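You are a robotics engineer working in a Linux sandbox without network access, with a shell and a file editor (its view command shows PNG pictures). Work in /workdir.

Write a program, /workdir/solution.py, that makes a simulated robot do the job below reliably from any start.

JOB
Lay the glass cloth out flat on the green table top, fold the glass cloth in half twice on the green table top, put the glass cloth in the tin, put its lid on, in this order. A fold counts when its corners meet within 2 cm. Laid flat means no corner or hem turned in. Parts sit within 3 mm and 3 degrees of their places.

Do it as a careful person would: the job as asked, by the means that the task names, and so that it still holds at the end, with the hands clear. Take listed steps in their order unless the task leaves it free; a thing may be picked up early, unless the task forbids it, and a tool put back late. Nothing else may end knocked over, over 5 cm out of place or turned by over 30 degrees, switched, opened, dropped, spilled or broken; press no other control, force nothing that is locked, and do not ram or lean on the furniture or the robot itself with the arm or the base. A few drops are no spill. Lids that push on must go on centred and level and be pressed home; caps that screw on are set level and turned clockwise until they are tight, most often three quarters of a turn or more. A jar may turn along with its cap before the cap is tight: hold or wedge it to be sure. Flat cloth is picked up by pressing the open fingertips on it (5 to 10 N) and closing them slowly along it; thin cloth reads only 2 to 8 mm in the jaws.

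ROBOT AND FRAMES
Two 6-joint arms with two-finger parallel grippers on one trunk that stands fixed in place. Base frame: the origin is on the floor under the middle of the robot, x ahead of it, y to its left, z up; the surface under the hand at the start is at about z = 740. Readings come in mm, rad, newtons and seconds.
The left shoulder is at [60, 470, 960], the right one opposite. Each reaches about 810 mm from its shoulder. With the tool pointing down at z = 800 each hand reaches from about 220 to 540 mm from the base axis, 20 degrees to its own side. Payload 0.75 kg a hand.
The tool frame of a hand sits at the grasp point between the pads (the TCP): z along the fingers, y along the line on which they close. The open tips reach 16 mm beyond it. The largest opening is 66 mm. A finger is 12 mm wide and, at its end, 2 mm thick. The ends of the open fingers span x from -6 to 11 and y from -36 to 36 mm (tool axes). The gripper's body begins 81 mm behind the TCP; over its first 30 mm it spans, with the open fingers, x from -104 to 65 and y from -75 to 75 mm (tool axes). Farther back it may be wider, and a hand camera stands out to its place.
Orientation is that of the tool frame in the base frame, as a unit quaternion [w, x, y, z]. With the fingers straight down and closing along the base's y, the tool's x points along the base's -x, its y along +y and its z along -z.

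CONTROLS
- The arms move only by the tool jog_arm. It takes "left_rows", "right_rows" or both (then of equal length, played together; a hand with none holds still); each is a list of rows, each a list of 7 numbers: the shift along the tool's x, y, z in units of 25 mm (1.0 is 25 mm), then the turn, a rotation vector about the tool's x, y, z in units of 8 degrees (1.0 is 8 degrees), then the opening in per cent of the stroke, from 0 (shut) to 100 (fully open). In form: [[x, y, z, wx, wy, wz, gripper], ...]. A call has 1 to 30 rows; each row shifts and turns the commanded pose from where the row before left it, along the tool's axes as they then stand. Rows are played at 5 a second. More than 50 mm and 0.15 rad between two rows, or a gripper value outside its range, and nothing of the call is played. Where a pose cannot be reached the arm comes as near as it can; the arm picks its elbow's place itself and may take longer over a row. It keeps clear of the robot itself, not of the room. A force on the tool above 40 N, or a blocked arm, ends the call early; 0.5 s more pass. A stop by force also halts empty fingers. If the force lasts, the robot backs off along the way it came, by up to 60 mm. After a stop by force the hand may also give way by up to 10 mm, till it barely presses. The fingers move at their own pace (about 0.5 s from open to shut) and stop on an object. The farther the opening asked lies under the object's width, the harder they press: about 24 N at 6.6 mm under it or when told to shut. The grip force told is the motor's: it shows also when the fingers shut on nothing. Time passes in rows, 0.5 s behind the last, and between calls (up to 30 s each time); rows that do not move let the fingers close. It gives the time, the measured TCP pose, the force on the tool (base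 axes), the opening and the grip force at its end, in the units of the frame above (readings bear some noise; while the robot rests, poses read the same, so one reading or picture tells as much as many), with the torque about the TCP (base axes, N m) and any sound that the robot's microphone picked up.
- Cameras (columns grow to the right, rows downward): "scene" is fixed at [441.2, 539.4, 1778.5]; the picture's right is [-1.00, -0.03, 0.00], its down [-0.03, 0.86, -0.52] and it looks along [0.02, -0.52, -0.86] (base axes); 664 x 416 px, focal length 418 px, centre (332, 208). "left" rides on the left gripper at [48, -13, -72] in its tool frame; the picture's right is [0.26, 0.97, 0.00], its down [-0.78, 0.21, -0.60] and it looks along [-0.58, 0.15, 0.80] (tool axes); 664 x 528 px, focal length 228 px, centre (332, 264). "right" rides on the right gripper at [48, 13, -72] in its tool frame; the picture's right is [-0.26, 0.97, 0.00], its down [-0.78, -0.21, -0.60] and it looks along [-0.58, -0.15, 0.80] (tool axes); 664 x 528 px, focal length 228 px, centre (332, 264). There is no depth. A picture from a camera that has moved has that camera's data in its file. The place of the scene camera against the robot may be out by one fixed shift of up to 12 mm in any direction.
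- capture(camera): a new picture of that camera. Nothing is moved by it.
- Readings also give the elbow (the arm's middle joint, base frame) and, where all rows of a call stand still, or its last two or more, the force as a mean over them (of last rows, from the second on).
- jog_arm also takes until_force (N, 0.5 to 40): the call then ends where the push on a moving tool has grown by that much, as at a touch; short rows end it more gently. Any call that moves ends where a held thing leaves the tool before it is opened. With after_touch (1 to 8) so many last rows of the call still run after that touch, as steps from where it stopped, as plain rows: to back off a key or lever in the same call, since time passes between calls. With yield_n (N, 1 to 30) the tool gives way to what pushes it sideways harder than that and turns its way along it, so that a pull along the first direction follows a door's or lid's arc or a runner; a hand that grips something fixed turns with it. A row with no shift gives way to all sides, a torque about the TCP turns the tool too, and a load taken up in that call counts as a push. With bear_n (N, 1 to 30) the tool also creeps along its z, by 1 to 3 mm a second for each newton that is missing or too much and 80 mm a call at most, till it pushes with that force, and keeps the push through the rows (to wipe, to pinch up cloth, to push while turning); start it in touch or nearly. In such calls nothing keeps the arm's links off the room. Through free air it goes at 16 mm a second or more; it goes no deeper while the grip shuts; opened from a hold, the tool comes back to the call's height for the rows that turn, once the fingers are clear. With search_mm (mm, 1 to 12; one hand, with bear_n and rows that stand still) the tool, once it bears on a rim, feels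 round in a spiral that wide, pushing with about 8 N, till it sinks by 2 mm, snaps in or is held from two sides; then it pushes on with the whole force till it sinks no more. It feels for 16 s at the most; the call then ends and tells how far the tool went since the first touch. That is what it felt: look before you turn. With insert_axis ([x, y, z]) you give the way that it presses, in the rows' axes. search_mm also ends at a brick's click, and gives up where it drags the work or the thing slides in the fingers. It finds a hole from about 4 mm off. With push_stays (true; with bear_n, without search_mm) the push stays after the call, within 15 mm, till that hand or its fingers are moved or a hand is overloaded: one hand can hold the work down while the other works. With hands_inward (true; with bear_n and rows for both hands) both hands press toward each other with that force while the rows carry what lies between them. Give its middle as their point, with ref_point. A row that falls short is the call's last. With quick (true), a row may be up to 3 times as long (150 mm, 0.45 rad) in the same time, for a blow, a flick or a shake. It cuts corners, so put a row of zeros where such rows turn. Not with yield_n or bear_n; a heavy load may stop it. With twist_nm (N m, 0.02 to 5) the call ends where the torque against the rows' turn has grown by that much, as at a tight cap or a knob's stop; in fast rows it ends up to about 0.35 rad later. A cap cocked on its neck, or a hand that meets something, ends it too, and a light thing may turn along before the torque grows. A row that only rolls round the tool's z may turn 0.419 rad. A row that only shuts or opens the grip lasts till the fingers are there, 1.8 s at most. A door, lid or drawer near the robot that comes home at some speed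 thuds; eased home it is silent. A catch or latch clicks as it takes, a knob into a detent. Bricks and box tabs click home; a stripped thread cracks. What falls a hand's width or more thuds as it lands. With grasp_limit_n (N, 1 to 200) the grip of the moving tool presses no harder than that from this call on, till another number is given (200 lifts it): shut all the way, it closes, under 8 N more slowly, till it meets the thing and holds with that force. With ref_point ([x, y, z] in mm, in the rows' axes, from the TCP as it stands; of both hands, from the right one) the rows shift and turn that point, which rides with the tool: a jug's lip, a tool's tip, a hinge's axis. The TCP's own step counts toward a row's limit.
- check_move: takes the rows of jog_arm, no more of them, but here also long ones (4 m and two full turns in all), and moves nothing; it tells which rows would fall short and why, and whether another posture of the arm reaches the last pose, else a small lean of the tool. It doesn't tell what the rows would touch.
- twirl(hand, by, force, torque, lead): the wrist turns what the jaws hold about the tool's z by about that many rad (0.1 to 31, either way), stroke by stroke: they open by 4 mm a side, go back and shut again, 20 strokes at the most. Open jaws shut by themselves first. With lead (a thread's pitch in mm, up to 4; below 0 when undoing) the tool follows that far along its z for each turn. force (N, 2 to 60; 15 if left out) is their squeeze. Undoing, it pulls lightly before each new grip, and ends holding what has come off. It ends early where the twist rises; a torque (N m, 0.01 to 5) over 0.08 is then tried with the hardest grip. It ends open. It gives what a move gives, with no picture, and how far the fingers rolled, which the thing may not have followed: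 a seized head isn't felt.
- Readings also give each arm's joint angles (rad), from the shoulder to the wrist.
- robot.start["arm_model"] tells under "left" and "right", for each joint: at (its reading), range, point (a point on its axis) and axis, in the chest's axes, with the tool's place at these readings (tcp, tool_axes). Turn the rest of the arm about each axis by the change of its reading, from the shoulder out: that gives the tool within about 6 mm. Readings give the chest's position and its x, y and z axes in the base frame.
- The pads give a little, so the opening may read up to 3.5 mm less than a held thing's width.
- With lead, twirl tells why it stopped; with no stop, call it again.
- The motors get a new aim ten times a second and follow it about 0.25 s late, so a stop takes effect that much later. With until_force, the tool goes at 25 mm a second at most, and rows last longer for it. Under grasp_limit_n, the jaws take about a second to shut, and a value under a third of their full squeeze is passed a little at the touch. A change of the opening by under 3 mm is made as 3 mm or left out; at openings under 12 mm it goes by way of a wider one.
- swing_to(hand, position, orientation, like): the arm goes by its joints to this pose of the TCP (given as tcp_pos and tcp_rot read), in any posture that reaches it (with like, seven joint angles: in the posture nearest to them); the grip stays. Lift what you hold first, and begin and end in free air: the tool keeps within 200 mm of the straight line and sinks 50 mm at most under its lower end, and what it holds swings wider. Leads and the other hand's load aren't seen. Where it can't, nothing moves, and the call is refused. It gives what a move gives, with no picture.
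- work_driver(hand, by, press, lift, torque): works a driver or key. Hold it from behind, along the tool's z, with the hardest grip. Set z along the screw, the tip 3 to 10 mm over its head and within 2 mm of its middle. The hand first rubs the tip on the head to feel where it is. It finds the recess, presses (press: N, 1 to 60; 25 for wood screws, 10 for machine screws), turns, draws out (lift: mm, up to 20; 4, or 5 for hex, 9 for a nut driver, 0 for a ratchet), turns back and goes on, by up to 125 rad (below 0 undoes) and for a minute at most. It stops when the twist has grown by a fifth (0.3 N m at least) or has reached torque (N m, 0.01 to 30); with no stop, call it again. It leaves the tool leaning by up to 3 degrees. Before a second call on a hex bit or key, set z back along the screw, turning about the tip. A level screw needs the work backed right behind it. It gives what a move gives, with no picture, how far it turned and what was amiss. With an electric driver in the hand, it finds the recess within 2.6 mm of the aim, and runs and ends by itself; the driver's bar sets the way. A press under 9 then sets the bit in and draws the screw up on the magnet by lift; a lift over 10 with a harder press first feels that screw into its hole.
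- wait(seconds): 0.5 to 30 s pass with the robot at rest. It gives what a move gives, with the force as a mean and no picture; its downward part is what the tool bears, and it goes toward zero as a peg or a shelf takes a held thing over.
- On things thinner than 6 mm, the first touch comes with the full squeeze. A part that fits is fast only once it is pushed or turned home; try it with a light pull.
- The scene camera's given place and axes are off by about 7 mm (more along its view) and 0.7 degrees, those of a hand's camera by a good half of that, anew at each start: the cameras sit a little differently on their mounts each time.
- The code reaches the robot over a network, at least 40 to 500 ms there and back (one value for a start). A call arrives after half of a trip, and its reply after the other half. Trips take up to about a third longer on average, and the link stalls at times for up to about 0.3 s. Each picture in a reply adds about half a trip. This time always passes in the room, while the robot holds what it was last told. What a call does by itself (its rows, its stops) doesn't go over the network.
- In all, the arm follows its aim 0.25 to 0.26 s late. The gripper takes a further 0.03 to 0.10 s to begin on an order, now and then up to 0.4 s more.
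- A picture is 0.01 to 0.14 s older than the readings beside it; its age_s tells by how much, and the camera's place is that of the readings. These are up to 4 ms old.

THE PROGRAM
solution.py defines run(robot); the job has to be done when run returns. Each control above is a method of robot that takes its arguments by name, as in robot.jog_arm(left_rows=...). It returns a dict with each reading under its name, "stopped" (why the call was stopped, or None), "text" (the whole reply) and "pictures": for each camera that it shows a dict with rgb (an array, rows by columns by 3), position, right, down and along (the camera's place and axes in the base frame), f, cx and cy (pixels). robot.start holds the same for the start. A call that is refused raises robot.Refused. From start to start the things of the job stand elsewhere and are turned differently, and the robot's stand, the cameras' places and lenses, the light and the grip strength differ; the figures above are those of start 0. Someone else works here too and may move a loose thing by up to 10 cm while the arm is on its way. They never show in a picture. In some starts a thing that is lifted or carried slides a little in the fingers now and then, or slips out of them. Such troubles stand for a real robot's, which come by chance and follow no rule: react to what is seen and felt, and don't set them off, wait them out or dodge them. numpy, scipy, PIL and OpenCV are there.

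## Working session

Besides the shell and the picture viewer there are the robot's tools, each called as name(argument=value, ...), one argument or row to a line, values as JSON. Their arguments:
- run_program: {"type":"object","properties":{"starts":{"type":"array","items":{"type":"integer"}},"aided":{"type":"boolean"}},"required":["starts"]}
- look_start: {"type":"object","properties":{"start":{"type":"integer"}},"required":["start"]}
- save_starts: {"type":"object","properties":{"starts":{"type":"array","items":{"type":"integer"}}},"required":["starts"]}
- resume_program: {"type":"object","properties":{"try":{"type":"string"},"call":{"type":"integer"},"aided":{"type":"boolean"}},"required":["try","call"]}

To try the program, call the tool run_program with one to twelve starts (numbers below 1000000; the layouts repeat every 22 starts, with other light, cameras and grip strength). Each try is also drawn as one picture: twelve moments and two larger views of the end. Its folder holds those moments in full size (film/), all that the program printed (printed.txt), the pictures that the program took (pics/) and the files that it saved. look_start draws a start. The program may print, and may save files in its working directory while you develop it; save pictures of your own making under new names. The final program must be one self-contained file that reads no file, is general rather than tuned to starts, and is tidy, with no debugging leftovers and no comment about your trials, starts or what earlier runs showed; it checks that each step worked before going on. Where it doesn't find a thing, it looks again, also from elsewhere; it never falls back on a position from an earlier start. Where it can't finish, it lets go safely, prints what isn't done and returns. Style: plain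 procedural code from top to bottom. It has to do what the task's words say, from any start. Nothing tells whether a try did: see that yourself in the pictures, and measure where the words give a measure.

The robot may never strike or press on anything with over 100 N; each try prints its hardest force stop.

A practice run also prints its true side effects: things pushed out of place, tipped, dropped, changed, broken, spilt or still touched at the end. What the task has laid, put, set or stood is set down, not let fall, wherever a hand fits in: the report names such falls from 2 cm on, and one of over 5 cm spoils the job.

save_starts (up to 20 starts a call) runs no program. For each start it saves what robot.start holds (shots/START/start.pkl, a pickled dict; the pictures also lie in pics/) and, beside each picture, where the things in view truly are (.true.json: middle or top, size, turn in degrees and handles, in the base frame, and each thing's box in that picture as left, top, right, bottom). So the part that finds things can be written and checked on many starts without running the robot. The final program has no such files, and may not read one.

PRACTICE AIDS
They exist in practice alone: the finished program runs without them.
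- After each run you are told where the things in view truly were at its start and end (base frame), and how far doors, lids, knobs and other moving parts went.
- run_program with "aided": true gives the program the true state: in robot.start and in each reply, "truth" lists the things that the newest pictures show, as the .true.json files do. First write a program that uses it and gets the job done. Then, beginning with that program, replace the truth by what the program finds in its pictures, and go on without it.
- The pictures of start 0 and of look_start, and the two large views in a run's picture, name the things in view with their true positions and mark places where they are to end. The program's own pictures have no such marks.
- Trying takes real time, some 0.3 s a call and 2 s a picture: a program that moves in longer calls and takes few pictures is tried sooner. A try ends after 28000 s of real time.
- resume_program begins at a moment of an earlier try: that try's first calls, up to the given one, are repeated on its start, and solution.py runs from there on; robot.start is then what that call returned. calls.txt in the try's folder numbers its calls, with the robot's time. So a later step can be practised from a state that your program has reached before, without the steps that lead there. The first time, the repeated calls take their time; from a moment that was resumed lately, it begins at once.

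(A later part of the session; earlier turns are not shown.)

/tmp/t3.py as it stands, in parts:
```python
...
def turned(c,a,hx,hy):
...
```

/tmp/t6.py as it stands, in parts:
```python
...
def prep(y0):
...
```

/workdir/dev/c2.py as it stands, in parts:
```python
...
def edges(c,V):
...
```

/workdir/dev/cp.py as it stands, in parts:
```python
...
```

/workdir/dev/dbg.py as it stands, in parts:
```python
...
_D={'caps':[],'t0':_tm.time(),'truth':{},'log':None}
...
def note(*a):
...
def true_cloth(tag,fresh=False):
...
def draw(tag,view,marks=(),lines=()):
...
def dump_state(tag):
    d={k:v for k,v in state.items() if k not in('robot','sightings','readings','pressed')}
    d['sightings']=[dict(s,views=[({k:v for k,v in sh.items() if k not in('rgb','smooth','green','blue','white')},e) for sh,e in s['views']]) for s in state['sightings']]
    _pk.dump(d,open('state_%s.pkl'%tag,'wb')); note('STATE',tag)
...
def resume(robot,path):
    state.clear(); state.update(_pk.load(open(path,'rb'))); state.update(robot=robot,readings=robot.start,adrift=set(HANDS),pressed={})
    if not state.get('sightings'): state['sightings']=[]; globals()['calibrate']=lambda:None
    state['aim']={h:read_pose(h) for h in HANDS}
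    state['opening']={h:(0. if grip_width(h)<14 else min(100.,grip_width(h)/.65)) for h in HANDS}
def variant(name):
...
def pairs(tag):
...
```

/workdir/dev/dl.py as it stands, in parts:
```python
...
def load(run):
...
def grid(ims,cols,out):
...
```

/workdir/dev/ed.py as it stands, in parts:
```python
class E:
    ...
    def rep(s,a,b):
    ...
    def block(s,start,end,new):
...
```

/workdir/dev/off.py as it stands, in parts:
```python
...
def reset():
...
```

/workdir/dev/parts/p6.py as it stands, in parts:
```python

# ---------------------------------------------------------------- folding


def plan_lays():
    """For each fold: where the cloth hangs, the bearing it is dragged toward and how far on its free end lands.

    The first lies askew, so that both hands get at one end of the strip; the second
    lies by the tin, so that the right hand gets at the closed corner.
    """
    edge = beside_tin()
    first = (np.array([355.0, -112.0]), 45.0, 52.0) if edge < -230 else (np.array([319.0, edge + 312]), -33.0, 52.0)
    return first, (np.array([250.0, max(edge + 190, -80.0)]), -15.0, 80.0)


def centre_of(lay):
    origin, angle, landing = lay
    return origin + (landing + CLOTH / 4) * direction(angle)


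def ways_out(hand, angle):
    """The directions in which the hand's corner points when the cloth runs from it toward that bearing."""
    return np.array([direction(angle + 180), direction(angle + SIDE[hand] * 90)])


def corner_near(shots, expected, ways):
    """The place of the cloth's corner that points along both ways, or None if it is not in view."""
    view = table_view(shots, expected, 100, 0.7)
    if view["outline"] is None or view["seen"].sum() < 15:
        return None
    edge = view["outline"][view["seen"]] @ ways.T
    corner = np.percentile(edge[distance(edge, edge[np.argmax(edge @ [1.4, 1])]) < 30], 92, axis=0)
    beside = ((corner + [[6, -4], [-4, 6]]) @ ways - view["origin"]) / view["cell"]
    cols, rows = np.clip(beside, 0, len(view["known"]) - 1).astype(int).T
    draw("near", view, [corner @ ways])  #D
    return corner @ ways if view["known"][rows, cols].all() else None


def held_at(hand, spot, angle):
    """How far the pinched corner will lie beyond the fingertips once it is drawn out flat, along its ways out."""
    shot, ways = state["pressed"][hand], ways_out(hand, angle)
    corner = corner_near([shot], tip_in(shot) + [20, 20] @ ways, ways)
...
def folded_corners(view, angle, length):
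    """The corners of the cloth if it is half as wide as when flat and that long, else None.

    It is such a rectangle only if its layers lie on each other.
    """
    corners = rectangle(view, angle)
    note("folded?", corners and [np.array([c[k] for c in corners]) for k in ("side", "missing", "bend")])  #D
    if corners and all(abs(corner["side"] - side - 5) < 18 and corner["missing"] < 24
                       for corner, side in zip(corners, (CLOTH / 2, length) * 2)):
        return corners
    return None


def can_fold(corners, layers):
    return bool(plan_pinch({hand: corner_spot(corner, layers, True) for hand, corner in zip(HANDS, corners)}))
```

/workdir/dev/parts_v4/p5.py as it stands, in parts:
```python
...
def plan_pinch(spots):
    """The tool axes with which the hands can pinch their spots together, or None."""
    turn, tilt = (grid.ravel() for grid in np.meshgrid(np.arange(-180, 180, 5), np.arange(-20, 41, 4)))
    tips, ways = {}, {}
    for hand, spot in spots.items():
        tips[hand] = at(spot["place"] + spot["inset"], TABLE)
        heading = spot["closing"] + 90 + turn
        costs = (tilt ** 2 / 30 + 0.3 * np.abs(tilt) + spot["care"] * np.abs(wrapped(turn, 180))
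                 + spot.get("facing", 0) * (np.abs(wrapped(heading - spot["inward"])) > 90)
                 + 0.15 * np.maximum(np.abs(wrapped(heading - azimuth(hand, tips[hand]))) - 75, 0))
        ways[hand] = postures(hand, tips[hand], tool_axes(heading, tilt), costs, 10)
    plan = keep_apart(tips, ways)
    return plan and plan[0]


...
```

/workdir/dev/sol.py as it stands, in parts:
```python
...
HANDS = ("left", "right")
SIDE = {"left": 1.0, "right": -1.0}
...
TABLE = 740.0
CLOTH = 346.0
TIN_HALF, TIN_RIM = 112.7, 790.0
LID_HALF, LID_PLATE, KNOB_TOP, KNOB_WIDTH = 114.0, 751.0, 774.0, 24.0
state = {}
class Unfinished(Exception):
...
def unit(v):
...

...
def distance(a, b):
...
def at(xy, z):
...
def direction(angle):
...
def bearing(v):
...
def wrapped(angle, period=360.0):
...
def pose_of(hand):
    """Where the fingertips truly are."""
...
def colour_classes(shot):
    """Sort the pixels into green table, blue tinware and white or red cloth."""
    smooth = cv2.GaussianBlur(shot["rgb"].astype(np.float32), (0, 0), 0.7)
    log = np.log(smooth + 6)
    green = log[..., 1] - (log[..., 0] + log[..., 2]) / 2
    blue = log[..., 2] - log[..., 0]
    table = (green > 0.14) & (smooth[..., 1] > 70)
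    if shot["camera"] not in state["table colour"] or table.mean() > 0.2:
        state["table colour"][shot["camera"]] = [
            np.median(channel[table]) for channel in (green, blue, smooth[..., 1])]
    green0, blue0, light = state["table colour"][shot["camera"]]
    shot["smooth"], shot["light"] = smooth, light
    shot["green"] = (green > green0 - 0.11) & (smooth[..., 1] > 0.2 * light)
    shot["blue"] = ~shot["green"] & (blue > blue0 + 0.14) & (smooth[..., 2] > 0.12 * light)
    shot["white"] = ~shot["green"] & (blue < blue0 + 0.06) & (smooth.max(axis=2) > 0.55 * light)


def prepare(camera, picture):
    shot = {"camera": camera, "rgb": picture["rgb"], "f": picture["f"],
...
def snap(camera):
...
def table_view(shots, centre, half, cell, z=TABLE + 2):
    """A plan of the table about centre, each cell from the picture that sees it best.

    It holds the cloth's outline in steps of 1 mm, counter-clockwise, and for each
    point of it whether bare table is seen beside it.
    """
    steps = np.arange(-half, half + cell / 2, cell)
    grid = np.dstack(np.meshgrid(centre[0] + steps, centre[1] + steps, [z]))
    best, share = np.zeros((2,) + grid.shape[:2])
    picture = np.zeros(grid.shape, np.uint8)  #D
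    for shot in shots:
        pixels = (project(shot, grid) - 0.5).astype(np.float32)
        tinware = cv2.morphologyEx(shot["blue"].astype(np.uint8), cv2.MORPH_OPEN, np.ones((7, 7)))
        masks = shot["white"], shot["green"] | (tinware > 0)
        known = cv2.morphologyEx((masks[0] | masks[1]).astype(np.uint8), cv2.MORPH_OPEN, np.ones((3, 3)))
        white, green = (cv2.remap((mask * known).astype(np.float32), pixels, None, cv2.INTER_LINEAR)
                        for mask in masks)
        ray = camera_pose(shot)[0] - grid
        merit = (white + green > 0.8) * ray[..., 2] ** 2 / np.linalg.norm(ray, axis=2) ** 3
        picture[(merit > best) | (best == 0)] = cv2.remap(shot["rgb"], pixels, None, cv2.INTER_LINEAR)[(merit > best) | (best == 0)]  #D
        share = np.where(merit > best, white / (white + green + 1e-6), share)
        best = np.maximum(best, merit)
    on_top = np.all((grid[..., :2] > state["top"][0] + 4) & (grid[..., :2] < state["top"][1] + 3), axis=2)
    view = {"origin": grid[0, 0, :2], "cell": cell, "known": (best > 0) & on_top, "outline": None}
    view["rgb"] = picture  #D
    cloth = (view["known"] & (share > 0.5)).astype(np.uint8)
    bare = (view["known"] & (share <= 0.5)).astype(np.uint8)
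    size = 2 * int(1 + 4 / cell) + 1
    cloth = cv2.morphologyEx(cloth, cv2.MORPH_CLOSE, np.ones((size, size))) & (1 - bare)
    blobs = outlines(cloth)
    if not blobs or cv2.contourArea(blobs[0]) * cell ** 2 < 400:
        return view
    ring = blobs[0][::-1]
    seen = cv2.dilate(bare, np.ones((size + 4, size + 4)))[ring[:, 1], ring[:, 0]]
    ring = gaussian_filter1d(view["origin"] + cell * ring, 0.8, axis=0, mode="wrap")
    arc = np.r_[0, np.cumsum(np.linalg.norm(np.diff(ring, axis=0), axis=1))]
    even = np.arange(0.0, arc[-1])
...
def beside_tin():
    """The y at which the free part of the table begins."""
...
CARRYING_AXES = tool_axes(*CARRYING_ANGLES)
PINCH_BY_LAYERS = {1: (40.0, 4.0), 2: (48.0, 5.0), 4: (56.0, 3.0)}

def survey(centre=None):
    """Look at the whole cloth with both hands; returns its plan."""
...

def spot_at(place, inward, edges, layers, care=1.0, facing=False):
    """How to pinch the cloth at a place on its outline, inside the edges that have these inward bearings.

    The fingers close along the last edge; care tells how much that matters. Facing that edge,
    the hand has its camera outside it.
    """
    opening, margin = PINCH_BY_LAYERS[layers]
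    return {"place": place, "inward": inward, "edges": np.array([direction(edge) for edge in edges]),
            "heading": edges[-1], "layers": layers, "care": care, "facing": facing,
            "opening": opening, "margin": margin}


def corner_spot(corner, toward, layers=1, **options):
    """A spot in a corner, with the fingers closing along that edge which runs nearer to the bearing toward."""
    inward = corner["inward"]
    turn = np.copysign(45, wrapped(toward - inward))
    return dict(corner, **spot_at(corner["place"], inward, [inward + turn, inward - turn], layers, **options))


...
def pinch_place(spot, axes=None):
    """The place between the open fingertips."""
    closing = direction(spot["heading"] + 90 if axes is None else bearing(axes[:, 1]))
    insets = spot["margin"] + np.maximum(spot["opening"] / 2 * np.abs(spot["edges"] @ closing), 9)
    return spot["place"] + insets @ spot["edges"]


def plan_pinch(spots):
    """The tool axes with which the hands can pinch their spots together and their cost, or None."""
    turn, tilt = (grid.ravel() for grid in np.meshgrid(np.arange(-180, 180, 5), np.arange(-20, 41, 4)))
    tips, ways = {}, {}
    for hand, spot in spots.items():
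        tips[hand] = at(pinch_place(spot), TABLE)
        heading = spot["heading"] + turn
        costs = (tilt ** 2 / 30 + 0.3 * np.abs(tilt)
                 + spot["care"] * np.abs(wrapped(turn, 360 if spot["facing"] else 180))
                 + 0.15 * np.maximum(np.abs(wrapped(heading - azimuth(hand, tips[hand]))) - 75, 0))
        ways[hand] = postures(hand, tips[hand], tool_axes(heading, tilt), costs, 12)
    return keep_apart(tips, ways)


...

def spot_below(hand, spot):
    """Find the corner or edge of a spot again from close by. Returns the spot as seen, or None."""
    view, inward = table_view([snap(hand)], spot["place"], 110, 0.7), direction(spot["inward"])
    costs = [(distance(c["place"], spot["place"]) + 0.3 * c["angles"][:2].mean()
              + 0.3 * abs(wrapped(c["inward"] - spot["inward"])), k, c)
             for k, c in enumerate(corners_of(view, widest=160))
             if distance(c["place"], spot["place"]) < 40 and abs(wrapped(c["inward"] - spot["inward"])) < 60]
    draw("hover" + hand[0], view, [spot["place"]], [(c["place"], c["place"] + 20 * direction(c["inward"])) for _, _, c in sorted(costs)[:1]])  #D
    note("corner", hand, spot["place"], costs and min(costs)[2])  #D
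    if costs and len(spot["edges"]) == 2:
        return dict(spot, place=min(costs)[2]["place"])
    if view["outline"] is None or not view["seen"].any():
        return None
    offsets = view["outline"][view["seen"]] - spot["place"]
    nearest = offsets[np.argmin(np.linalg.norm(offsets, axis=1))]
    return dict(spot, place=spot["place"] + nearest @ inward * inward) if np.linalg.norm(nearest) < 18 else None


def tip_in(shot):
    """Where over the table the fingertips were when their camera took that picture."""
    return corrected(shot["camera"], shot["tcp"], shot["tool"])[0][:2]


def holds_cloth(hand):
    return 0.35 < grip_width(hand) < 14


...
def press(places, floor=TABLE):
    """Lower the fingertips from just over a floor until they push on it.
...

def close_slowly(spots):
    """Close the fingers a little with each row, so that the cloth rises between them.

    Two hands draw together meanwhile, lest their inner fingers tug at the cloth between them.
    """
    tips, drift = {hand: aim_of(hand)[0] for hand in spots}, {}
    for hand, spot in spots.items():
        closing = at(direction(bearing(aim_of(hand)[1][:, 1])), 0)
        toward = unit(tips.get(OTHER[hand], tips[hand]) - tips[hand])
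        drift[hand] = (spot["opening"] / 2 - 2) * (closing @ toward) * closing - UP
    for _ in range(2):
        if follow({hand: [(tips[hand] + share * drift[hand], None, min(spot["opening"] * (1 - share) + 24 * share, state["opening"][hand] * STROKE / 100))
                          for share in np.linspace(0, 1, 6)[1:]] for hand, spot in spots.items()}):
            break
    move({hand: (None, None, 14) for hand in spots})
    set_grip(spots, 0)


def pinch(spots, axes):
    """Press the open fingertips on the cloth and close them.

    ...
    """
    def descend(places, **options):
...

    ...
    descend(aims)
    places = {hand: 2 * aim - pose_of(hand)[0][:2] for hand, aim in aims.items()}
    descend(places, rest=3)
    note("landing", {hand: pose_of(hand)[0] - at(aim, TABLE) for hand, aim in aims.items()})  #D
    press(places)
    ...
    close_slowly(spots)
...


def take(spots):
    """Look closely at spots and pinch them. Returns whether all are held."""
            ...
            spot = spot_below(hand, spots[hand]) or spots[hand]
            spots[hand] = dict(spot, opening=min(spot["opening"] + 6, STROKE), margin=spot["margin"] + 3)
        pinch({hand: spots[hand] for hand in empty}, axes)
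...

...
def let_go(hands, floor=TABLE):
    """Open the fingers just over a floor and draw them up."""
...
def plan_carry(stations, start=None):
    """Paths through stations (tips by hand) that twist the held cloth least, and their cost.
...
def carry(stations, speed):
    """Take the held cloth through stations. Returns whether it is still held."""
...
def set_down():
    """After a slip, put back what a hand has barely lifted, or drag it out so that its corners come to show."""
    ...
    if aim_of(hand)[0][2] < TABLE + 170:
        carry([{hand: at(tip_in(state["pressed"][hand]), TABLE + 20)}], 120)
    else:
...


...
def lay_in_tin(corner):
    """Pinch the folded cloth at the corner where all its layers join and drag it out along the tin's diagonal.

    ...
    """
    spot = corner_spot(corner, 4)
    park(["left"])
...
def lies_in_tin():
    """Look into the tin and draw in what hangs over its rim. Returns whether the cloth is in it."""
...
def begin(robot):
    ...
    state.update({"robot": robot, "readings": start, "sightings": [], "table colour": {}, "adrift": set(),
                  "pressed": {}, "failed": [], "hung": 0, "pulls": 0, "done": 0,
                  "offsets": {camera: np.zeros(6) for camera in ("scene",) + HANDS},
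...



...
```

```bash
cd /workdir; cat dev/off.py dev/dl.py dev/ed.py; cat /tmp/t6.py; ls runs | tail -20; nproc
```

```text
# offline helpers
import os,sys,glob,pickle
os.environ['DLOG']='/tmp/dlog.txt'; os.environ['DPRE']='/tmp/dd/d'
os.system('rm -rf /tmp/dd /tmp/dlog.txt; mkdir -p /tmp/dd')
sys.path.insert(0,'/workdir/dev')
import numpy as np, cv2, dl
import sol as P
np.set_printoptions(suppress=True,linewidth=200,precision=1)
def reset():
    P.state.clear()
    P.state.update({'shoulder':{'left':np.array([60.,470,960]),'right':np.array([60.,-470,960])},'offsets':{c:np.zeros(6) for c in('scene','left','right')},'mount':{h:np.zeros(3) for h in P.HANDS},'mounts seen':{h:[] for h in P.HANDS},'table colour':{},'sightings':[],'adrift':set()})
def shot(c,cal=False):
    P.state['readings']=c['read']
    s=P.prepare(c['cam'],c['pic'])
    if cal:
        P.state['offsets']=c['cal']['offsets']; P.state['mount']=dict(c['cal']['mount'])
        for k in('tin','top'):
            if c['cal'].get(k) is not None: P.state[k]=c['cal'][k]
    for t in c['truth'] or []:
        if 'centre' in t: P._D['truth'][t['name']]=t
    return s
def sheet(out,cols=6,sc=1.,pat='/tmp/dd/d*.png'):
    ims=[cv2.imread(f) for f in sorted(glob.glob(pat))]
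    dl.grid([cv2.resize(i,None,fx=sc,fy=sc,interpolation=cv2.INTER_AREA)[...,::-1] for i in ims],cols,out)
import pickle,glob,cv2,numpy as np,json,os
from scipy.spatial.transform import Rotation as Rot
def load(run):
    caps=pickle.load(open(run+'/caps.pkl','rb'))
    fs=sorted(f for f in glob.glob(run+'/pics/*.png') if not os.path.basename(f).startswith('000_'))
    if [f.split('_')[-1][:-4] for f in fs[:len(caps)]]!=[c['cam'] for c in caps]: fs=fs[len(fs)-len(caps):]
    for c,f in zip(caps,fs):
        assert f.endswith(c['cam']+'.png'),(f,c['cam'])
        c['pic']['rgb']=cv2.imread(f)[...,::-1].copy(); c['file']=f
    return caps
def camR(p): return np.array([p['right'],p['down'],p['along']]).T
def proj(p,X):
    q=(np.atleast_2d(X)-p['position'])@camR(p); return q[:,:2]/q[:,2:]*p['f']+[p['cx'],p['cy']]
def thing(c,name):
    for t in c['truth']:
        if t['name']==name and 'centre' in t: return t
def grid(ims,cols,out):
    H=max(i.shape[0] for i in ims);W=max(i.shape[1] for i in ims)
    M=np.zeros(((len(ims)+cols-1)//cols*H,cols*W,3),np.uint8)
    for k,im in enumerate(ims): M[k//cols*H:k//cols*H+im.shape[0],k%cols*W:k%cols*W+im.shape[1]]=im
    cv2.imwrite('/workdir/view/'+out+'.png',M[...,::-1])
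def rough_cloth(rgb):
    f=cv2.GaussianBlur(rgb.astype(np.float32),(0,0),0.8)+4
    L=np.log(f); g=L[...,1]-(L[...,0]+L[...,2])/2; b=L[...,2]-L[...,0]
    gm=np.median(g[g>0.18]); v=np.median(f[...,1][g>0.18])
    return ((g<gm*.5)&(b<0.3)&(f.max(2)>0.5*v)).astype(np.uint8)
class E:
    def __init__(s,name): s.p='/workdir/dev/'+(name if '/' in name or '.' in name else 'parts/%s.py'%name); s.s=open(s.p).read()
    def __enter__(s): return s
    def __exit__(s,t,*a):
        if t is None: open(s.p,'w').write(s.s)
    def rep(s,a,b):
        assert s.s.count(a)==1,(s.s.count(a),a); s.s=s.s.replace(a,b)
    def block(s,start,end,new):
        i=s.s.index(start); j=s.s.index(end,i) if end else len(s.s); s.s=s.s[:i]+new+s.s[j:]
import sys,os,time; sys.path.insert(0,'/workdir/dev')
import fake, sol as S, numpy as np
from fake import *
op,ol,oc,ou=S.pinch,S.let_go,S.carry,S.unpinch
def pin(spots,axes):
    f.held=2.5; op(spots,axes); f.report('pinch')
def lg(h,*a):
    f.report('end'); ol(h,*a)
def up(h,*a):
    f.report('end'); ou(h,*a); f.report('after')
def ca(st,sp):
    c=S.plan_carry(st)[1]; r=oc(st,sp)
    if c>250 or f.bad or f.mingap<15: f.report('c %.0f'%c)
    return r
S.pinch,S.let_go,S.carry,S.unpinch=pin,lg,ca,up; S.measure_tin=lambda *a:None; S.pairs=S.draw=S.dump_state=S.true_thing=S.note=lambda *a:None
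S.corner_near=lambda s,e,w:e
def R(c,a,l,w):
    v=rect(-l/2,l/2,-w/2,w/2); v['outline']=v['outline']@S.about_z(a)[:2,:2].T+c; v['centre']=np.array(c); return v
def prep(y0):
    global f
    f=setup(y0); S.state.update(pressed={},failed=[],hung=0,pulls=0,done=0); print('==',y0)
    S.snap=lambda h:dict(camera=h,tcp=S.read_pose(h)[0],tool=S.read_pose(h)[1]) if h!='scene' else None
    S.find=lambda s,k,n=None,l=0:(n,)
    S.state['lid']=np.array([590.,y0+370,0]); return f
if __name__=='__main__':
  for v in (0,1):
    prep(-135); a=(np.array([300.,-22.]),32.,52.)
    S.fold(S.rectangle(R([427,-80],0,353,353),0),a); S.park(S.HANDS)
    st=S.rectangle(R(S.centre_of(a),a[1],178,353),a[1]-90)
    print(S.fold(st,(np.array([280.,-10.]),0.,70.),doubled='right') if v else S.fold_at_middle(st,np.array([365.,-45]),180.))
023_start9
024_start9
025_start9
026_start9
027_start9
028_start9
029_start0
029_start1
029_start10
029_start13
029_start16
029_start18
029_start2
029_start3
029_start4
029_start5
029_start6
029_start7
030_start9
031_start9
2
```

```bash
cd /workdir; grep -vE "^ *[0-9.]+   \." runs/030_start9/log.txt | cut -c1-200 | head -70; ls runs/030_start9
```

```text
221.7 VARIANT 0
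221.7 WALL 00:28:21
229.4 corner left [245.4 92.0] place=[247.7 93.2] inward=-42.7 index=362 angles=[101.9 96.0 92.5]
229.4 corner right [246.9 -260.3] place=[250.6 -257.9] inward=47.1 index=440 angles=[112.1 102.3 94.7]
234.6 landing left=[-0.48 2.52 6.3] right=[-2.30 -1.87 9.1]
236.4 pressed left=([2.17 0.11 3.2] 17.3) right=([-2.32 0.25 2.28] 18.0)
247.8 closed left=([3.9 -19.6 3.1] 8.6 0.00) right=([3.3 19.6 2.70] 7.0 0.00)
249.8 beyond left [13.3 23.9] [16.4 20.0]
249.8 beyond right [12.9 24.1] [16.0 24.0]
249.8 HELD [[16.6 38.0] [16.1 42.0]] span 268.0 apart 281.3 side 352.4
249.8 TRUE taken open 0.94 top 756.0 ((245 59 743) (253 -235 742) (591 -263 746) (589 91 750))
259.7 TRUE out open 0.53 top 925.0 ((395 200 912) (549 -34 894) (476 -146 745) (262 131 743))
259.7 free (False False) (False False)
263.0 free (False False) (False False)
266.2 free ([49.1 153.1] [79.6 -201.5]) ([260.5 133.8] [474.2 -150.7])
266.2 TRUE mid open 0.49 top 823.0 ((297 137 810) (448 -103 785) (476 -146 745) (263 131 743))
269.8 END lag [[2.62 0.71] [-5.7 -1.74]] miss [[1.27 7.9] [5.1 1.69]]
269.8 TRUE end open 0.50 top 766.0 ((282 109 749) (466 -113 744) (477 -146 744) (263 131 743))
273.9 pressed left=([3.0 2.31 3.9] 15.0) right=([0.23 -0.01 3.5] 15.3)
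273.9 TRUE pressed open 0.49 top 762.0 ((286 102 742) (467 -113 742) (477 -146 744) (266 125 741))
277.8 TRUE swept open 0.50 top 765.0 ((274 113 743) (484 -132 741) (480 -148 741) (255 135 741))
281.1 TRUE free open 0.50 top 764.0 ((265 124 743) (476 -143 749) (474 -157 741) (259 125 741))
287.6 TRUE survey open 0.50 top 764.0 ((265 124 743) (476 -143 749) (474 -157 741) (259 125 741))
287.6 TRUE FOLD1 open 0.50 top 764.0 ((265 124 743) (476 -143 749) (474 -157 741) (259 125 741))
287.6 PAIRS FOLD1 (6 16)
287.6 STATE strip
294.5 corner left [504.9 92.2] ()
294.5 corner right [364.4 -19.2] ()
299.6 landing left=[0.80 0.65 5.5] right=[-1.40 0.96 7.5]
301.8 pressed left=([2.47 2.60 4.5] 15.8) right=([-0.18 3.1 6.8] 13.8)
313.3 closed left=([8.4 -6.7 4.8] 4.1 -10.0) right=([7.9 9.1 6.7] 10.6 0.00)
314.8 TRUE taken open 0.44 top 763.0 ((281 117 743) (453 -130 747) (460 -140 741) (278 117 741))
317.9 TRUE tent open 0.44 top 790.0 ((270 98 743) (456 -126 747) (465 -136 741) (268 97 741))
323.6 TRUE fold hang open 0.12 top 947.0 ((508 -116 773) (512 -128 782) (538 -18 746) (402 80 741))
329.9 TRUE end open 0.32 top 775.0 ((467 -112 742) (458 -127 741) (526 70 741) (338 84 741))
340.5 TRUE survey open 0.33 top 774.0 ((474 -108 742) (465 -124 741) (528 68 741) (338 84 741))
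340.5 TRUE FOLD2 open 0.33 top 774.0 ((474 -108 742) (465 -124 741) (528 68 741) (338 84 741))
340.5 PAIRS FOLD2 (18 184 191 202 235 244)
340.5 STATE pad
340.5 WALL 00:34:39
calls.txt
caps.pkl
d001_hoverl.png
d002_hoverr.png
d003_near.png
d004_near.png
d005_near.png
d006_near.png
d007_near.png
d008_near.png
d009_near.png
d010_round.png
d011_hoverl.png
d012_hoverr.png
d013_round.png
film
film.png
log.txt
pics
printed.txt
solution.py
state_pad.pkl
state_strip.pkl
```

```bash
cd /workdir; cat > /tmp/t7.py <<'E'
import sys; sys.path.insert(0,'/workdir/dev'); sys.path.insert(0,'/tmp')
from t6 import *
prep(-135); S.state['tin']=np.array([410.,-900,0])
def spots(c,a,w=173):
    # a = fold direction of fold 1 (across the strip)
    p=[np.array(c)+s*w/2*S.direction(a) for s in(1,-1)]
    out=[]
    for l,r in((0,1),(1,0)):
        ac=S.bearing(p[l]-p[r])
        out.append({'left':S.spot_at(p[l],ac+180,[ac+180],2,care=30.),'right':S.spot_at(p[r],ac,[ac],2,care=30.)})
    return out
for a in (0,15,30,45,60,90):
    print('angle',a,'  y:',*['%6d'%y for y in range(-120,241,30)])
    for x in range(320,521,30):
        row=[]
        for y in range(-120,241,30):
            cs=[(S.plan_pinch(s) or (0,999))[1] for s in spots((x,y),a)]
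            row.append('     .' if min(cs)>140 else '%5d%s'%(min(cs),'LR'[int(np.argmin(cs))]))
        print('   x',x,'    ',*row)
E
time python3 /tmp/t7.py
```

```text
== -135
angle 0   y:   -120    -90    -60    -30      0     30     60     90    120    150    180    210    240
   x 320           .      .      .      .      .      .      .      .      .      .      .      .      .
   x 350           .      .      .      .      .      .      .      .      .      .      .      .      .
   x 380           .    65R    45R    76R      .    76L    45L    65L      .      .      .      .      .
   x 410           .      .    80R      .      .      .    80L      .      .      .      .      .      .
   x 440           .      .      .      .      .      .      .      .      .      .      .      .      .
   x 470           .      .      .      .      .      .      .      .      .      .      .      .      .
   x 500           .      .      .      .      .      .      .      .      .      .      .      .      .
angle 15   y:   -120    -90    -60    -30      0     30     60     90    120    150    180    210    240
   x 320           .      .      .      .      .      .      .      .      .      .      .      .      .
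   x 350           .      .      .      .      .      .      .      .      .      .      .      .      .
   x 380           .      .      .      .      .    48L    45L    45L    45L      .      .      .      .
   x 410           .      .      .      .      .   104L    48L    45L    45L      .      .      .      .
   x 440           .      .      .      .      .      .   106L    53L    54L      .      .      .      .
   x 470           .      .      .      .      .      .      .      .      .      .      .      .      .
   x 500           .      .      .      .      .      .      .      .      .      .      .      .      .
angle 30   y:   -120    -90    -60    -30      0     30     60     90    120    150    180    210    240
   x 320           .      .      .      .      .      .      .      .      .      .      .      .      .
   x 350           .      .      .      .    46L    46L    46L    46L    46L    46L      .      .      .
   x 380           .      .      .      .    61L    45L    45L    45L    45L    45L    54L      .      .
   x 410           .      .      .      .      .    58L    45L    45L    45L    45L    65L      .      .
   x 440           .      .      .      .      .      .    58L    45L    45L    45L      .      .      .
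   x 470           .      .      .      .      .      .      .    76L    45L    65L      .      .      .
   x 500           .      .      .      .      .      .      .      .   104L      .      .      .      .
angle 45   y:   -120    -90    -60    -30      0     30     60     90    120    150    180    210    240
   x 320           .      .      .      .      .      .      .      .      .      .      .      .      .
   x 350           .      .      .    54L    54L    47L    47L    47L    46L    46L    45L    54L      .
   x 380           .      .      .      .    53L    48L    47L    46L    46L    45L    45L    54L      .
   x 410           .      .      .      .      .    48L    46L    46L    46L    45L    45L    65L      .
   x 440           .      .      .      .      .      .    46L    46L    45L    45L    54L      .      .
   x 470           .      .      .      .      .      .      .    45L    45L    45L    65L      .      .
   x 500           .      .      .      .      .      .      .      .    48L    54L      .      .      .
angle 60   y:   -120    -90    -60    -30      0     30     60     90    120    150    180    210    240
   x 320           .      .      .    66L    66L    56L    56L    50L    49L    48L    48L    47L      .
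   x 350           .      .    66L    66L    56L    56L    50L    50L    48L    48L    48L    47L    67L
   x 380           .    87L    66L    56L    56L    55L    50L    49L    48L    48L    47L    47L      .
   x 410           .      .      .    56L    55L    50L    50L    48L    48L    47L    47L    55L      .
   x 440           .      .      .      .    50L    50L    48L    48L    47L    47L    47L    66L      .
   x 470           .      .      .      .      .      .    48L    48L    47L    47L    67L      .      .
   x 500           .      .      .      .      .      .      .    47L    47L    56L      .      .      .
angle 90   y:   -120    -90    -60    -30      0     30     60     90    120    150    180    210    240
   x 320         54L    54L    55L    55L    55L    55L    55L    54L    54L    53L    53L    52L    72L
   x 350         53L    54L    54L    55L    55L    55L    54L    54L    53L    53L    52L    61L      .
   x 380         53L    53L    54L    54L    54L    54L    54L    53L    53L    52L    52L    72L      .
   x 410         53L    53L    53L    54L    54L    54L    53L    53L    53L    52L    72L      .      .
   x 440         52L    53L    53L    53L    54L    53L    53L    53L    52L    61L      .      .      .
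   x 470         61L    52L    53L    53L    53L    53L    53L    52L    61L      .      .      .      .
   x 500           .    61L    52L    53L    54L    53L    52L    61L      .      .      .      .      .
real	1m17.956s
user	1m10.014s
sys	0m7.922s
```

```bash
cd /workdir; python3 dev/cp.py a 4 0.5 030:9:294l:294r:301l:301r:314l:314r:317l:317r:323l:323r:323s:340s; grep -l FOLD runs/013*/log.txt; grep -E "FOLD|STATE" runs/013_start9/log.txt | cut -c1-150
```

```text
runs/013_start0/log.txt
runs/013_start16/log.txt
runs/013_start18/log.txt
runs/013_start20/log.txt
runs/013_start3/log.txt
runs/013_start4/log.txt
runs/013_start5/log.txt
runs/013_start7/log.txt
runs/013_start9/log.txt
 26.8 STATE room
220.1 STATE flat
257.5 FOLD1 scoop=False True
261.4 STATE fold1
293.9 FOLD2 True
299.2 STATE end
```

View /workdir/view/a.png

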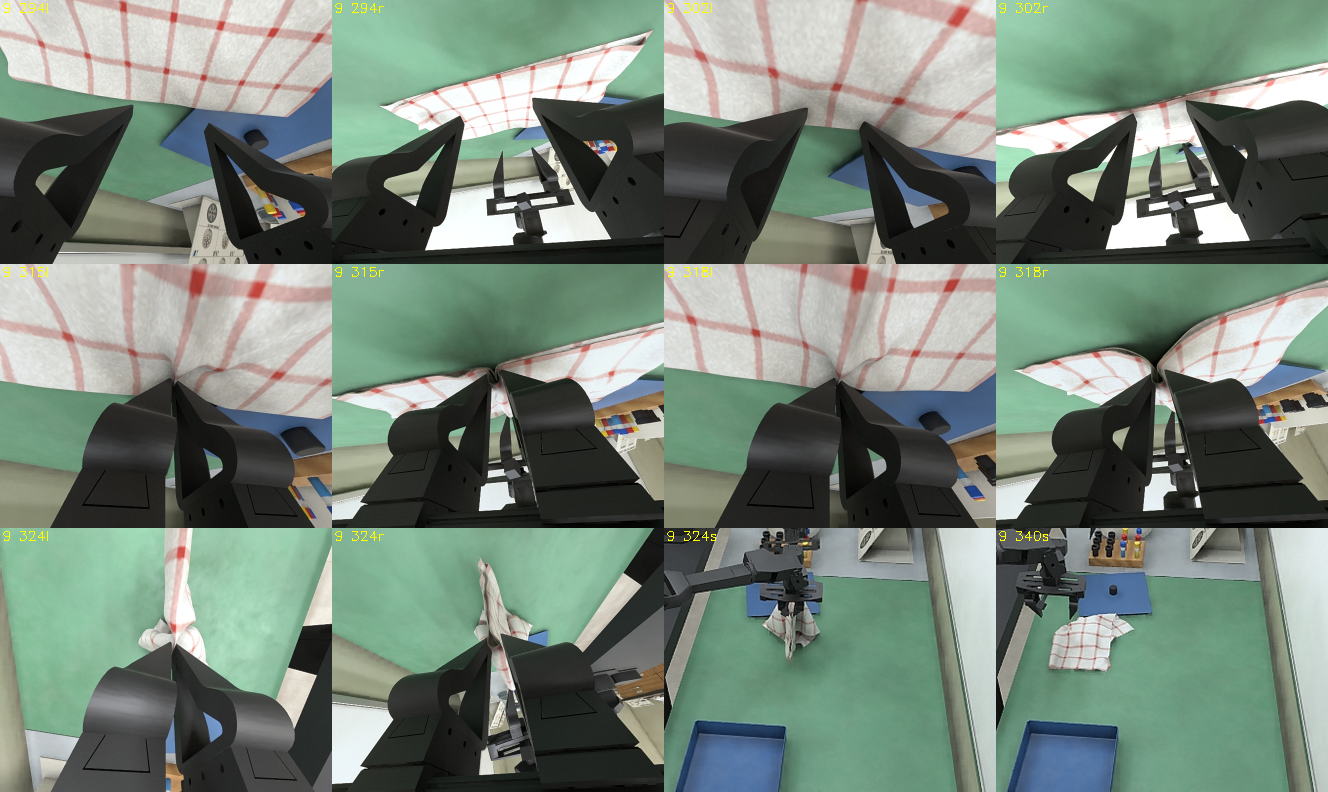

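```bash
cd /workdir; cp -r dev/parts dev/parts_v7; cat > /tmp/e1.py <<'E'
from ed import E
with E('p3') as e:
    e.rep('''    It holds the cloth's outline in steps of 1 mm, counter-clockwise, and for each
    point of it whether bare table is seen beside it.
''','''    It holds the cloth's outline in steps of 1 mm, counter-clockwise, for each point
    of it whether bare table is seen beside it, and how red the cloth is in each cell.
''')
    e.rep("best, share = np.zeros((2,) + grid.shape[:2])","best, share, red = np.zeros((3,) + grid.shape[:2])")
    e.rep('''        share = np.where(merit > best, white / (white + green + 1e-6), share)
''','''        share = np.where(merit > best, white / (white + green + 1e-6), share)
        red = np.where(merit > best, cv2.remap(shot["red"], pixels, None, cv2.INTER_LINEAR), red)
''')
    e.rep('''    size = 2 * int(1 + 4 / cell) + 1
''','''    view["cloth"], view["red"] = cloth.astype(float), cloth * red
    size = 2 * int(1 + 4 / cell) + 1
''')
    e.rep('''    return corners



def rectangle''','''    return corners


def redness(view, starts, inward):
    """How red the cloth is, on average, along a line from each of the starts toward that bearing."""
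    points = starts[:, None] + np.arange(6.0, 56.0)[:, None] * direction(inward)
    cells = ((points - view["origin"]) / view["cell"]).T[::-1]
    red, cloth = (map_coordinates(view[key], cells, order=1).sum(axis=0) for key in ("red", "cloth"))
    return red / np.maximum(cloth, 20)


def rectangle''')
with E('p2') as e:
    e.rep('''(smooth.max(axis=2) > 0.55 * light)
''','''(smooth.max(axis=2) > 0.55 * light)
    red = log[..., 0] - log[..., 1]
    shot["red"] = np.clip(red - np.median(red[shot["white"]]) if shot["white"].any() else red, 0, 0.5)
''')
with E('p1') as e:
    e.rep("CLOTH = 346.0\n","CLOTH, STRIPE = 346.0, 8.0\n")
with E('p5') as e:
    e.rep("PINCH_BY_LAYERS = {1: (40.0, 4.0), 2: (48.0, 5.0), 4: (56.0, 3.0)}","PINCH_BY_LAYERS = {1: (32.0, 0.0, 12.0), 2: (48.0, 0.0, 17.0), 4: (48.0, -12.0, 20.0)}")
    e.block("def spot_at(","def corner_spot(",'''def spot_at(place, inward, edges, layers, care=1.0, **more):
    """How to pinch the cloth at a place on its outline, inside the edges that have these inward bearings.

    The fingers close along the last edge; care tells how much that matters.
    """
    opening, margin, inset = PINCH_BY_LAYERS[layers]
    return dict(more, place=place, inward=inward, edges=np.array([direction(edge) for edge in edges]),
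                heading=edges[-1], layers=layers, care=care, opening=opening, margin=margin, inset=inset)


''')
    e.rep('''    insets = spot["margin"] + np.maximum(spot["opening"] / 2 * np.abs(spot["edges"] @ closing), 9)
''','''    insets = np.maximum(spot["margin"] + spot["opening"] / 2 * np.abs(spot["edges"] @ closing), spot["inset"])
''')
    e.rep('np.abs(wrapped(turn, 360 if spot["facing"] else 180))','np.abs(wrapped(turn, 180))')
    e.rep('''def spot_below(hand, spot):''','''def to_middle_line(view, spot, place):
    """The step along a spot's edge from a place on it to the cloth's middle line, which runs beside a stripe.

    It is nil for spots that are not meant to lie on that line.
    """
    if "stripe" not in spot:
        return np.zeros(2)
    steps = np.arange(-21, 21.1, 0.5)[:, None] * spot["stripe"]
    profile = gaussian_filter1d(redness(view, place + STRIPE / 2 * spot["stripe"] + steps, spot["inward"]), 5)
    note("stripe", steps[np.argmax(profile)] @ spot["stripe"], 100 * profile.max(), 100 * np.median(profile))  #D
    return steps[np.argmax(profile)] * (profile.max() > np.median(profile) + 0.02)


def spot_below(hand, spot):''')
    e.rep('''    return dict(spot, place=spot["place"] + nearest @ inward * inward) if np.linalg.norm(nearest) < 18 else None
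''','''    place = spot["place"] + nearest @ inward * inward
    return dict(spot, place=place + to_middle_line(view, spot, place)) if np.linalg.norm(nearest) < 18 else None
''')
    e.block('''    descend(places, rest=3)
    note("landing"''','''    close_slowly(spots)
''','''    astray = dict(places)
    for _ in range(4):
        descend(astray, rest=3)
        note("landing", {hand: pose_of(hand)[0] - at(aim, TABLE) for hand, aim in aims.items()})  #D
        press(astray)
        for hand in list(astray):
            spot, shot = spots[hand], snap(hand)
            state["pinched at"][hand] = tip = pose_of(hand)[0][:2]
            miss = to_middle_line(table_view([shot], tip, 70, 0.7), spot, tip - spot["inset"] * spot["edges"][-1])
            astray[hand] = astray[hand] + 0.8 * miss
            if np.linalg.norm(miss) < 1.8:
                del astray[hand]
        if not astray:
            break
''')
    e.block("def tip_in(","def holds_cloth(","")
    e.rep('at(tip_in(state["pressed"][hand]), TABLE + 20)','at(state["pinched at"][hand], TABLE + 20)')
    e.rep('''margin=spot["margin"] + 3)''','''inset=spot["inset"] + 4)''')
with E('p9') as e:
    e.rep('"pressed": {}','"pinched at": {}')
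with E('dbg.py') as e:
    e.rep("adrift=set(HANDS),pressed={})","adrift=set(HANDS)); state['pinched at']={}")
    e.rep("if k not in('rgb','smooth','green','blue','white')","if k not in('rgb','smooth','green','blue','white','red')")
open('/workdir/dev/parts/p6.py','w').write('''

# ---------------------------------------------------------------- folding

FOLD_END = 335.0


def middle_spots(view, corners, layers):
    """The spots at which the hands take the cloth on the line that halves its length.

    That line runs beside a stripe, on the side toward the end whose hem is red.
    """
    near_left, near_right, far_right, far_left = (corner["place"] for corner in corners)
    left, right = (near_left + far_left) / 2, (near_right + far_right) / 2
    along = unit(far_left + far_right - near_left - near_right)
    across = bearing(along) + 90
    ends = [(near_right + 0.25 * (near_left - near_right), 1), (far_right + 0.25 * (far_left - far_right), -1)]
    near, far = (redness(view, end + way * np.arange(-2.0, 16.0)[:, None] * along, across).sum() for end, way in ends)
    note("ends", near, far)  #D
    stripe = along if near > far else -along
    return {"left": spot_at(left, across + 180, [across + 180], layers, care=5.0, stripe=stripe),
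            "right": spot_at(right, across, [across], layers, care=5.0, stripe=stripe)}


def holding(centre, turn, span, z):
    """Tips for both hands holding a line of cloth, turned from crosswise by turn, z over the table."""
    return {hand: at(centre + SIDE[hand] * span / 2 * direction(turn + 90), TABLE + z) for hand in HANDS}


PROFILE = ((0, 195), (0.04, 160), (0.14, 135), (0.42, 120), (0.62, 78), (0.8, 36), (0.92, 13), (1, 7))


def laying(start, end, turn, span, profile=None):
    """Stations on which cloth that hangs double is dragged out on the table, trailing its free ends first."""
    return [holding(start + share * (end - start), share * turn, span, z) for share, z in profile or PROFILE]


def lift_double():
    """Lift the pinched cloth until its halves hang together. Returns the hands' span, or None if it slips out."""
    left, right = (pose_of(hand)[0][:2] for hand in HANDS)
    span, turn = distance(left, right) + 4, bearing(left - right) - 90
    true_cloth("taken", True)  #D
    return span if carry([holding((left + right) / 2, turn, span, z) for z in (50, 120, 195)], 110) else None


def lay_double(span, y, end, turn, profile=None):
    """Take the hanging cloth as far out as the hands reach, at that y, and lay it toward the robot."""
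    for x in range(660, 500, -15):
        stations = laying(np.array([x, y]), end, turn, span, profile)
        if plan_carry(stations[:3])[1] < 330:
            break
    note("lay double", x, y, end, turn, span)  #D
    held = carry(stations[:1], 160)
    pairs("HANG"); [snap(hand) for hand in HANDS]  #D
    held = held and carry(stations[1:], 160)
    pairs("LAID")  #D
    return held


def plan_folds():
    """For each fold: the y at which it is laid, where its crease ends up and how far that is turned.

    The strip lies askew, so that both hands get at its middle; the pad lies where the right hand gets at it.
    """
    edge, middle = beside_tin(), state["middle"]
    turn = 30.0 if middle > -20 else -30.0
    strip = max(edge + 172, 32.0) if turn > 0 else -32.0
    pad = max(edge + 130, -50.0)
    return (middle, np.array([FOLD_END, strip]), turn), (pad, np.array([FOLD_END, pad]), 0.0)


def fold(spots, lay):
    """Lift the cloth by its middle line and lay it double. Returns about where it lies then, or None."""
    if not take(spots):
        return None
    span = lift_double()
    if not span or not lay_double(span, *lay):
        return set_down()
    let_go(HANDS)
    return lay[1] + CLOTH / 4 * direction(lay[2])


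def folded_corners(view, angle, length):
    """The corners of the cloth if it is half as wide as when flat and that long, else None.

    It is such a rectangle only if its layers lie on each other.
    """
    corners = rectangle(view, angle)
    note("folded?", corners and [np.array([c[k] for c in corners]) for k in ("side", "missing", "bend")])  #D
    if corners and all(abs(corner["side"] - side) < 22 and corner["missing"] < 24
                       for corner, side in zip(corners, (CLOTH / 2, length) * 2)):
        return corners
    return None
''')
with E('p7') as e:
    e.rep("spot = corner_spot(corner, 4)","spot = corner_spot(corner, 0.0, 4, care=3.0)")
E
PYTHONPATH=dev python3 /tmp/e1.py; cat > dev/x15.py <<'E'
def run(robot):
    resume(robot,'/workdir/runs/013_start9/state_flat.pkl'); state.update(failed=[],hung=0,pulls=0,done=0)
    v=variant('x15'); note('WALL',_tm.strftime('%H:%M:%S'))
    view=table_view([snap(c) for c in HANDS+('scene',)],np.array([425.,-80]),330,1.5)
    first,second=plan_folds()
    old=((0,195),(.33,186),(.35,160),(.5,130),(.66,90),(.83,45),(.93,18),(1,7))
    assert take(middle_spots(view,rectangle(view,0),1))
    span=lift_double()
    lay_double(span,first[0],np.array([335.,first[0]]),0.)
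    carry([holding(np.array([335.+s,first[0]]),0,span,z) for s,z in((20,60),(70,130),(120,195))],160)
    lay_double(span,first[0],np.array([335.,first[0]]),0.,old)
    carry([holding(np.array([335.+s,first[0]]),0,span,z) for s,z in((20,60),(70,130),(120,195))],160)
    lay_double(span,*first); let_go(HANDS)
    view=survey(first[1]+86*direction(first[2])); draw('round',view); pairs('FOLD1'); dump_state('strip')
    a=first[2]-np.sign(first[2])*90; folded_corners(view,a,CLOTH)
    c=fold(middle_spots(view,rectangle(view,a),2),second)
    view=survey(c); draw('round',view); pairs('FOLD2'); dump_state('pad'); note('WALL',_tm.strftime('%H:%M:%S'))
    pad=folded_corners(view,0,CLOTH/2)
    if pad:
        lay_in_tin(pad[1 if first[2]>0 else 0]); lies_in_tin(); dump_state('tin'); note('WALL',_tm.strftime('%H:%M:%S'))
E
dev/build.sh dev/x15.py; cat > /tmp/t8.py <<'E'
import sys; sys.path.insert(0,'/workdir/dev'); sys.path.insert(0,'/tmp')
from off import *
# stripe finder on old pictures
for run in ['013_start%d'%s for s in (0,16,18,20,3,4,5,7,9)]:
    caps=dl.load('/workdir/runs/'+run); reset()
    t=[float(l.split()[0]) for l in open('/workdir/runs/%s/log.txt'%run) if 'STATE flat' in l]
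    if not t: continue
    i=max(k for k,c in enumerate(caps) if c['read']['time']<=t[0]+.05)
    cs=caps[i-2:i+1]
    for c in caps[:6]: shot(c,True)
    shots=[shot(c,True) for c in cs]
    C=np.array(P._D['truth']['glass cloth']['own_corners'])[:,:2]
    v=P.table_view(shots,C.mean(0),330,1.5); r=P.rectangle(v,0)
    sp=P.middle_spots(v,r,1)
    s=sp['left']['stripe']; ok=(C.mean(0)-C[0])@s>0
    out=[]
    for h in P.HANDS:
        p=sp[h]['place']; d=P.to_middle_line(v,sp[h],p); out.append(d@s)
    print(run,[c['cam'][0] for c in cs],'sign ok',ok,np.array(out),[l.strip() for l in open('/tmp/dlog.txt')][-3:])
E
python3 /tmp/t8.py
```

```text
013_start0 ['l', 'r', 's'] sign ok True [-2.5 -2.5] ['171.0 ends 1.03 0.05', '171.0 stripe -2.50 14.8 2.03', '171.0 stripe -2.50 14.5 2.17']
013_start16 ['l', 'r', 's'] sign ok True [-6.5  0.5] ['455.1 ends 1.04 0.14', '455.1 stripe -6.5 15.6 2.06', '455.1 stripe 0.50 17.1 2.24']
013_start18 ['l', 'r', 's'] sign ok True [-7.5  2. ] ['340.8 ends 0.25 1.22', '340.8 stripe -7.5 14.4 1.85', '340.8 stripe 2.00 15.4 2.15']
013_start20 ['l', 'r', 's'] sign ok True [-3.5  0. ] ['467.6 ends 1.18 0.10', '467.6 stripe -3.5 16.4 2.12', '467.6 stripe 0.00 16.5 2.17']
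013_start3 ['l', 'r', 's'] sign ok True [-2.5  4. ] ['297.8 ends 0.96 0.13', '297.8 stripe -2.50 15.9 2.03', '297.8 stripe 4.0 16.4 2.24']
013_start4 ['l', 'r', 's'] sign ok True [ 1. -9.] ['499.7 ends 1.11 0.20', '499.7 stripe 1.00 15.8 2.11', '499.7 stripe -9.0 17.3 2.55']
013_start5 ['l', 'r', 's'] sign ok True [ 1.5 -1.5] ['262.4 ends 1.13 0.15', '262.4 stripe 1.50 16.2 2.50', '262.4 stripe -1.50 16.1 2.30']
013_start7 ['l', 'r', 's'] sign ok True [0.  3.5] ['360.2 ends 1.17 0.18', '360.2 stripe 0.00 17.5 2.45', '360.2 stripe 3.5 17.1 2.35']
013_start9 ['l', 'r', 's'] sign ok True [-4. -1.] ['220.1 ends 1.13 0.17', '220.1 stripe -4.0 17.7 2.78', '220.1 stripe -1.00 17.0 2.42']
```

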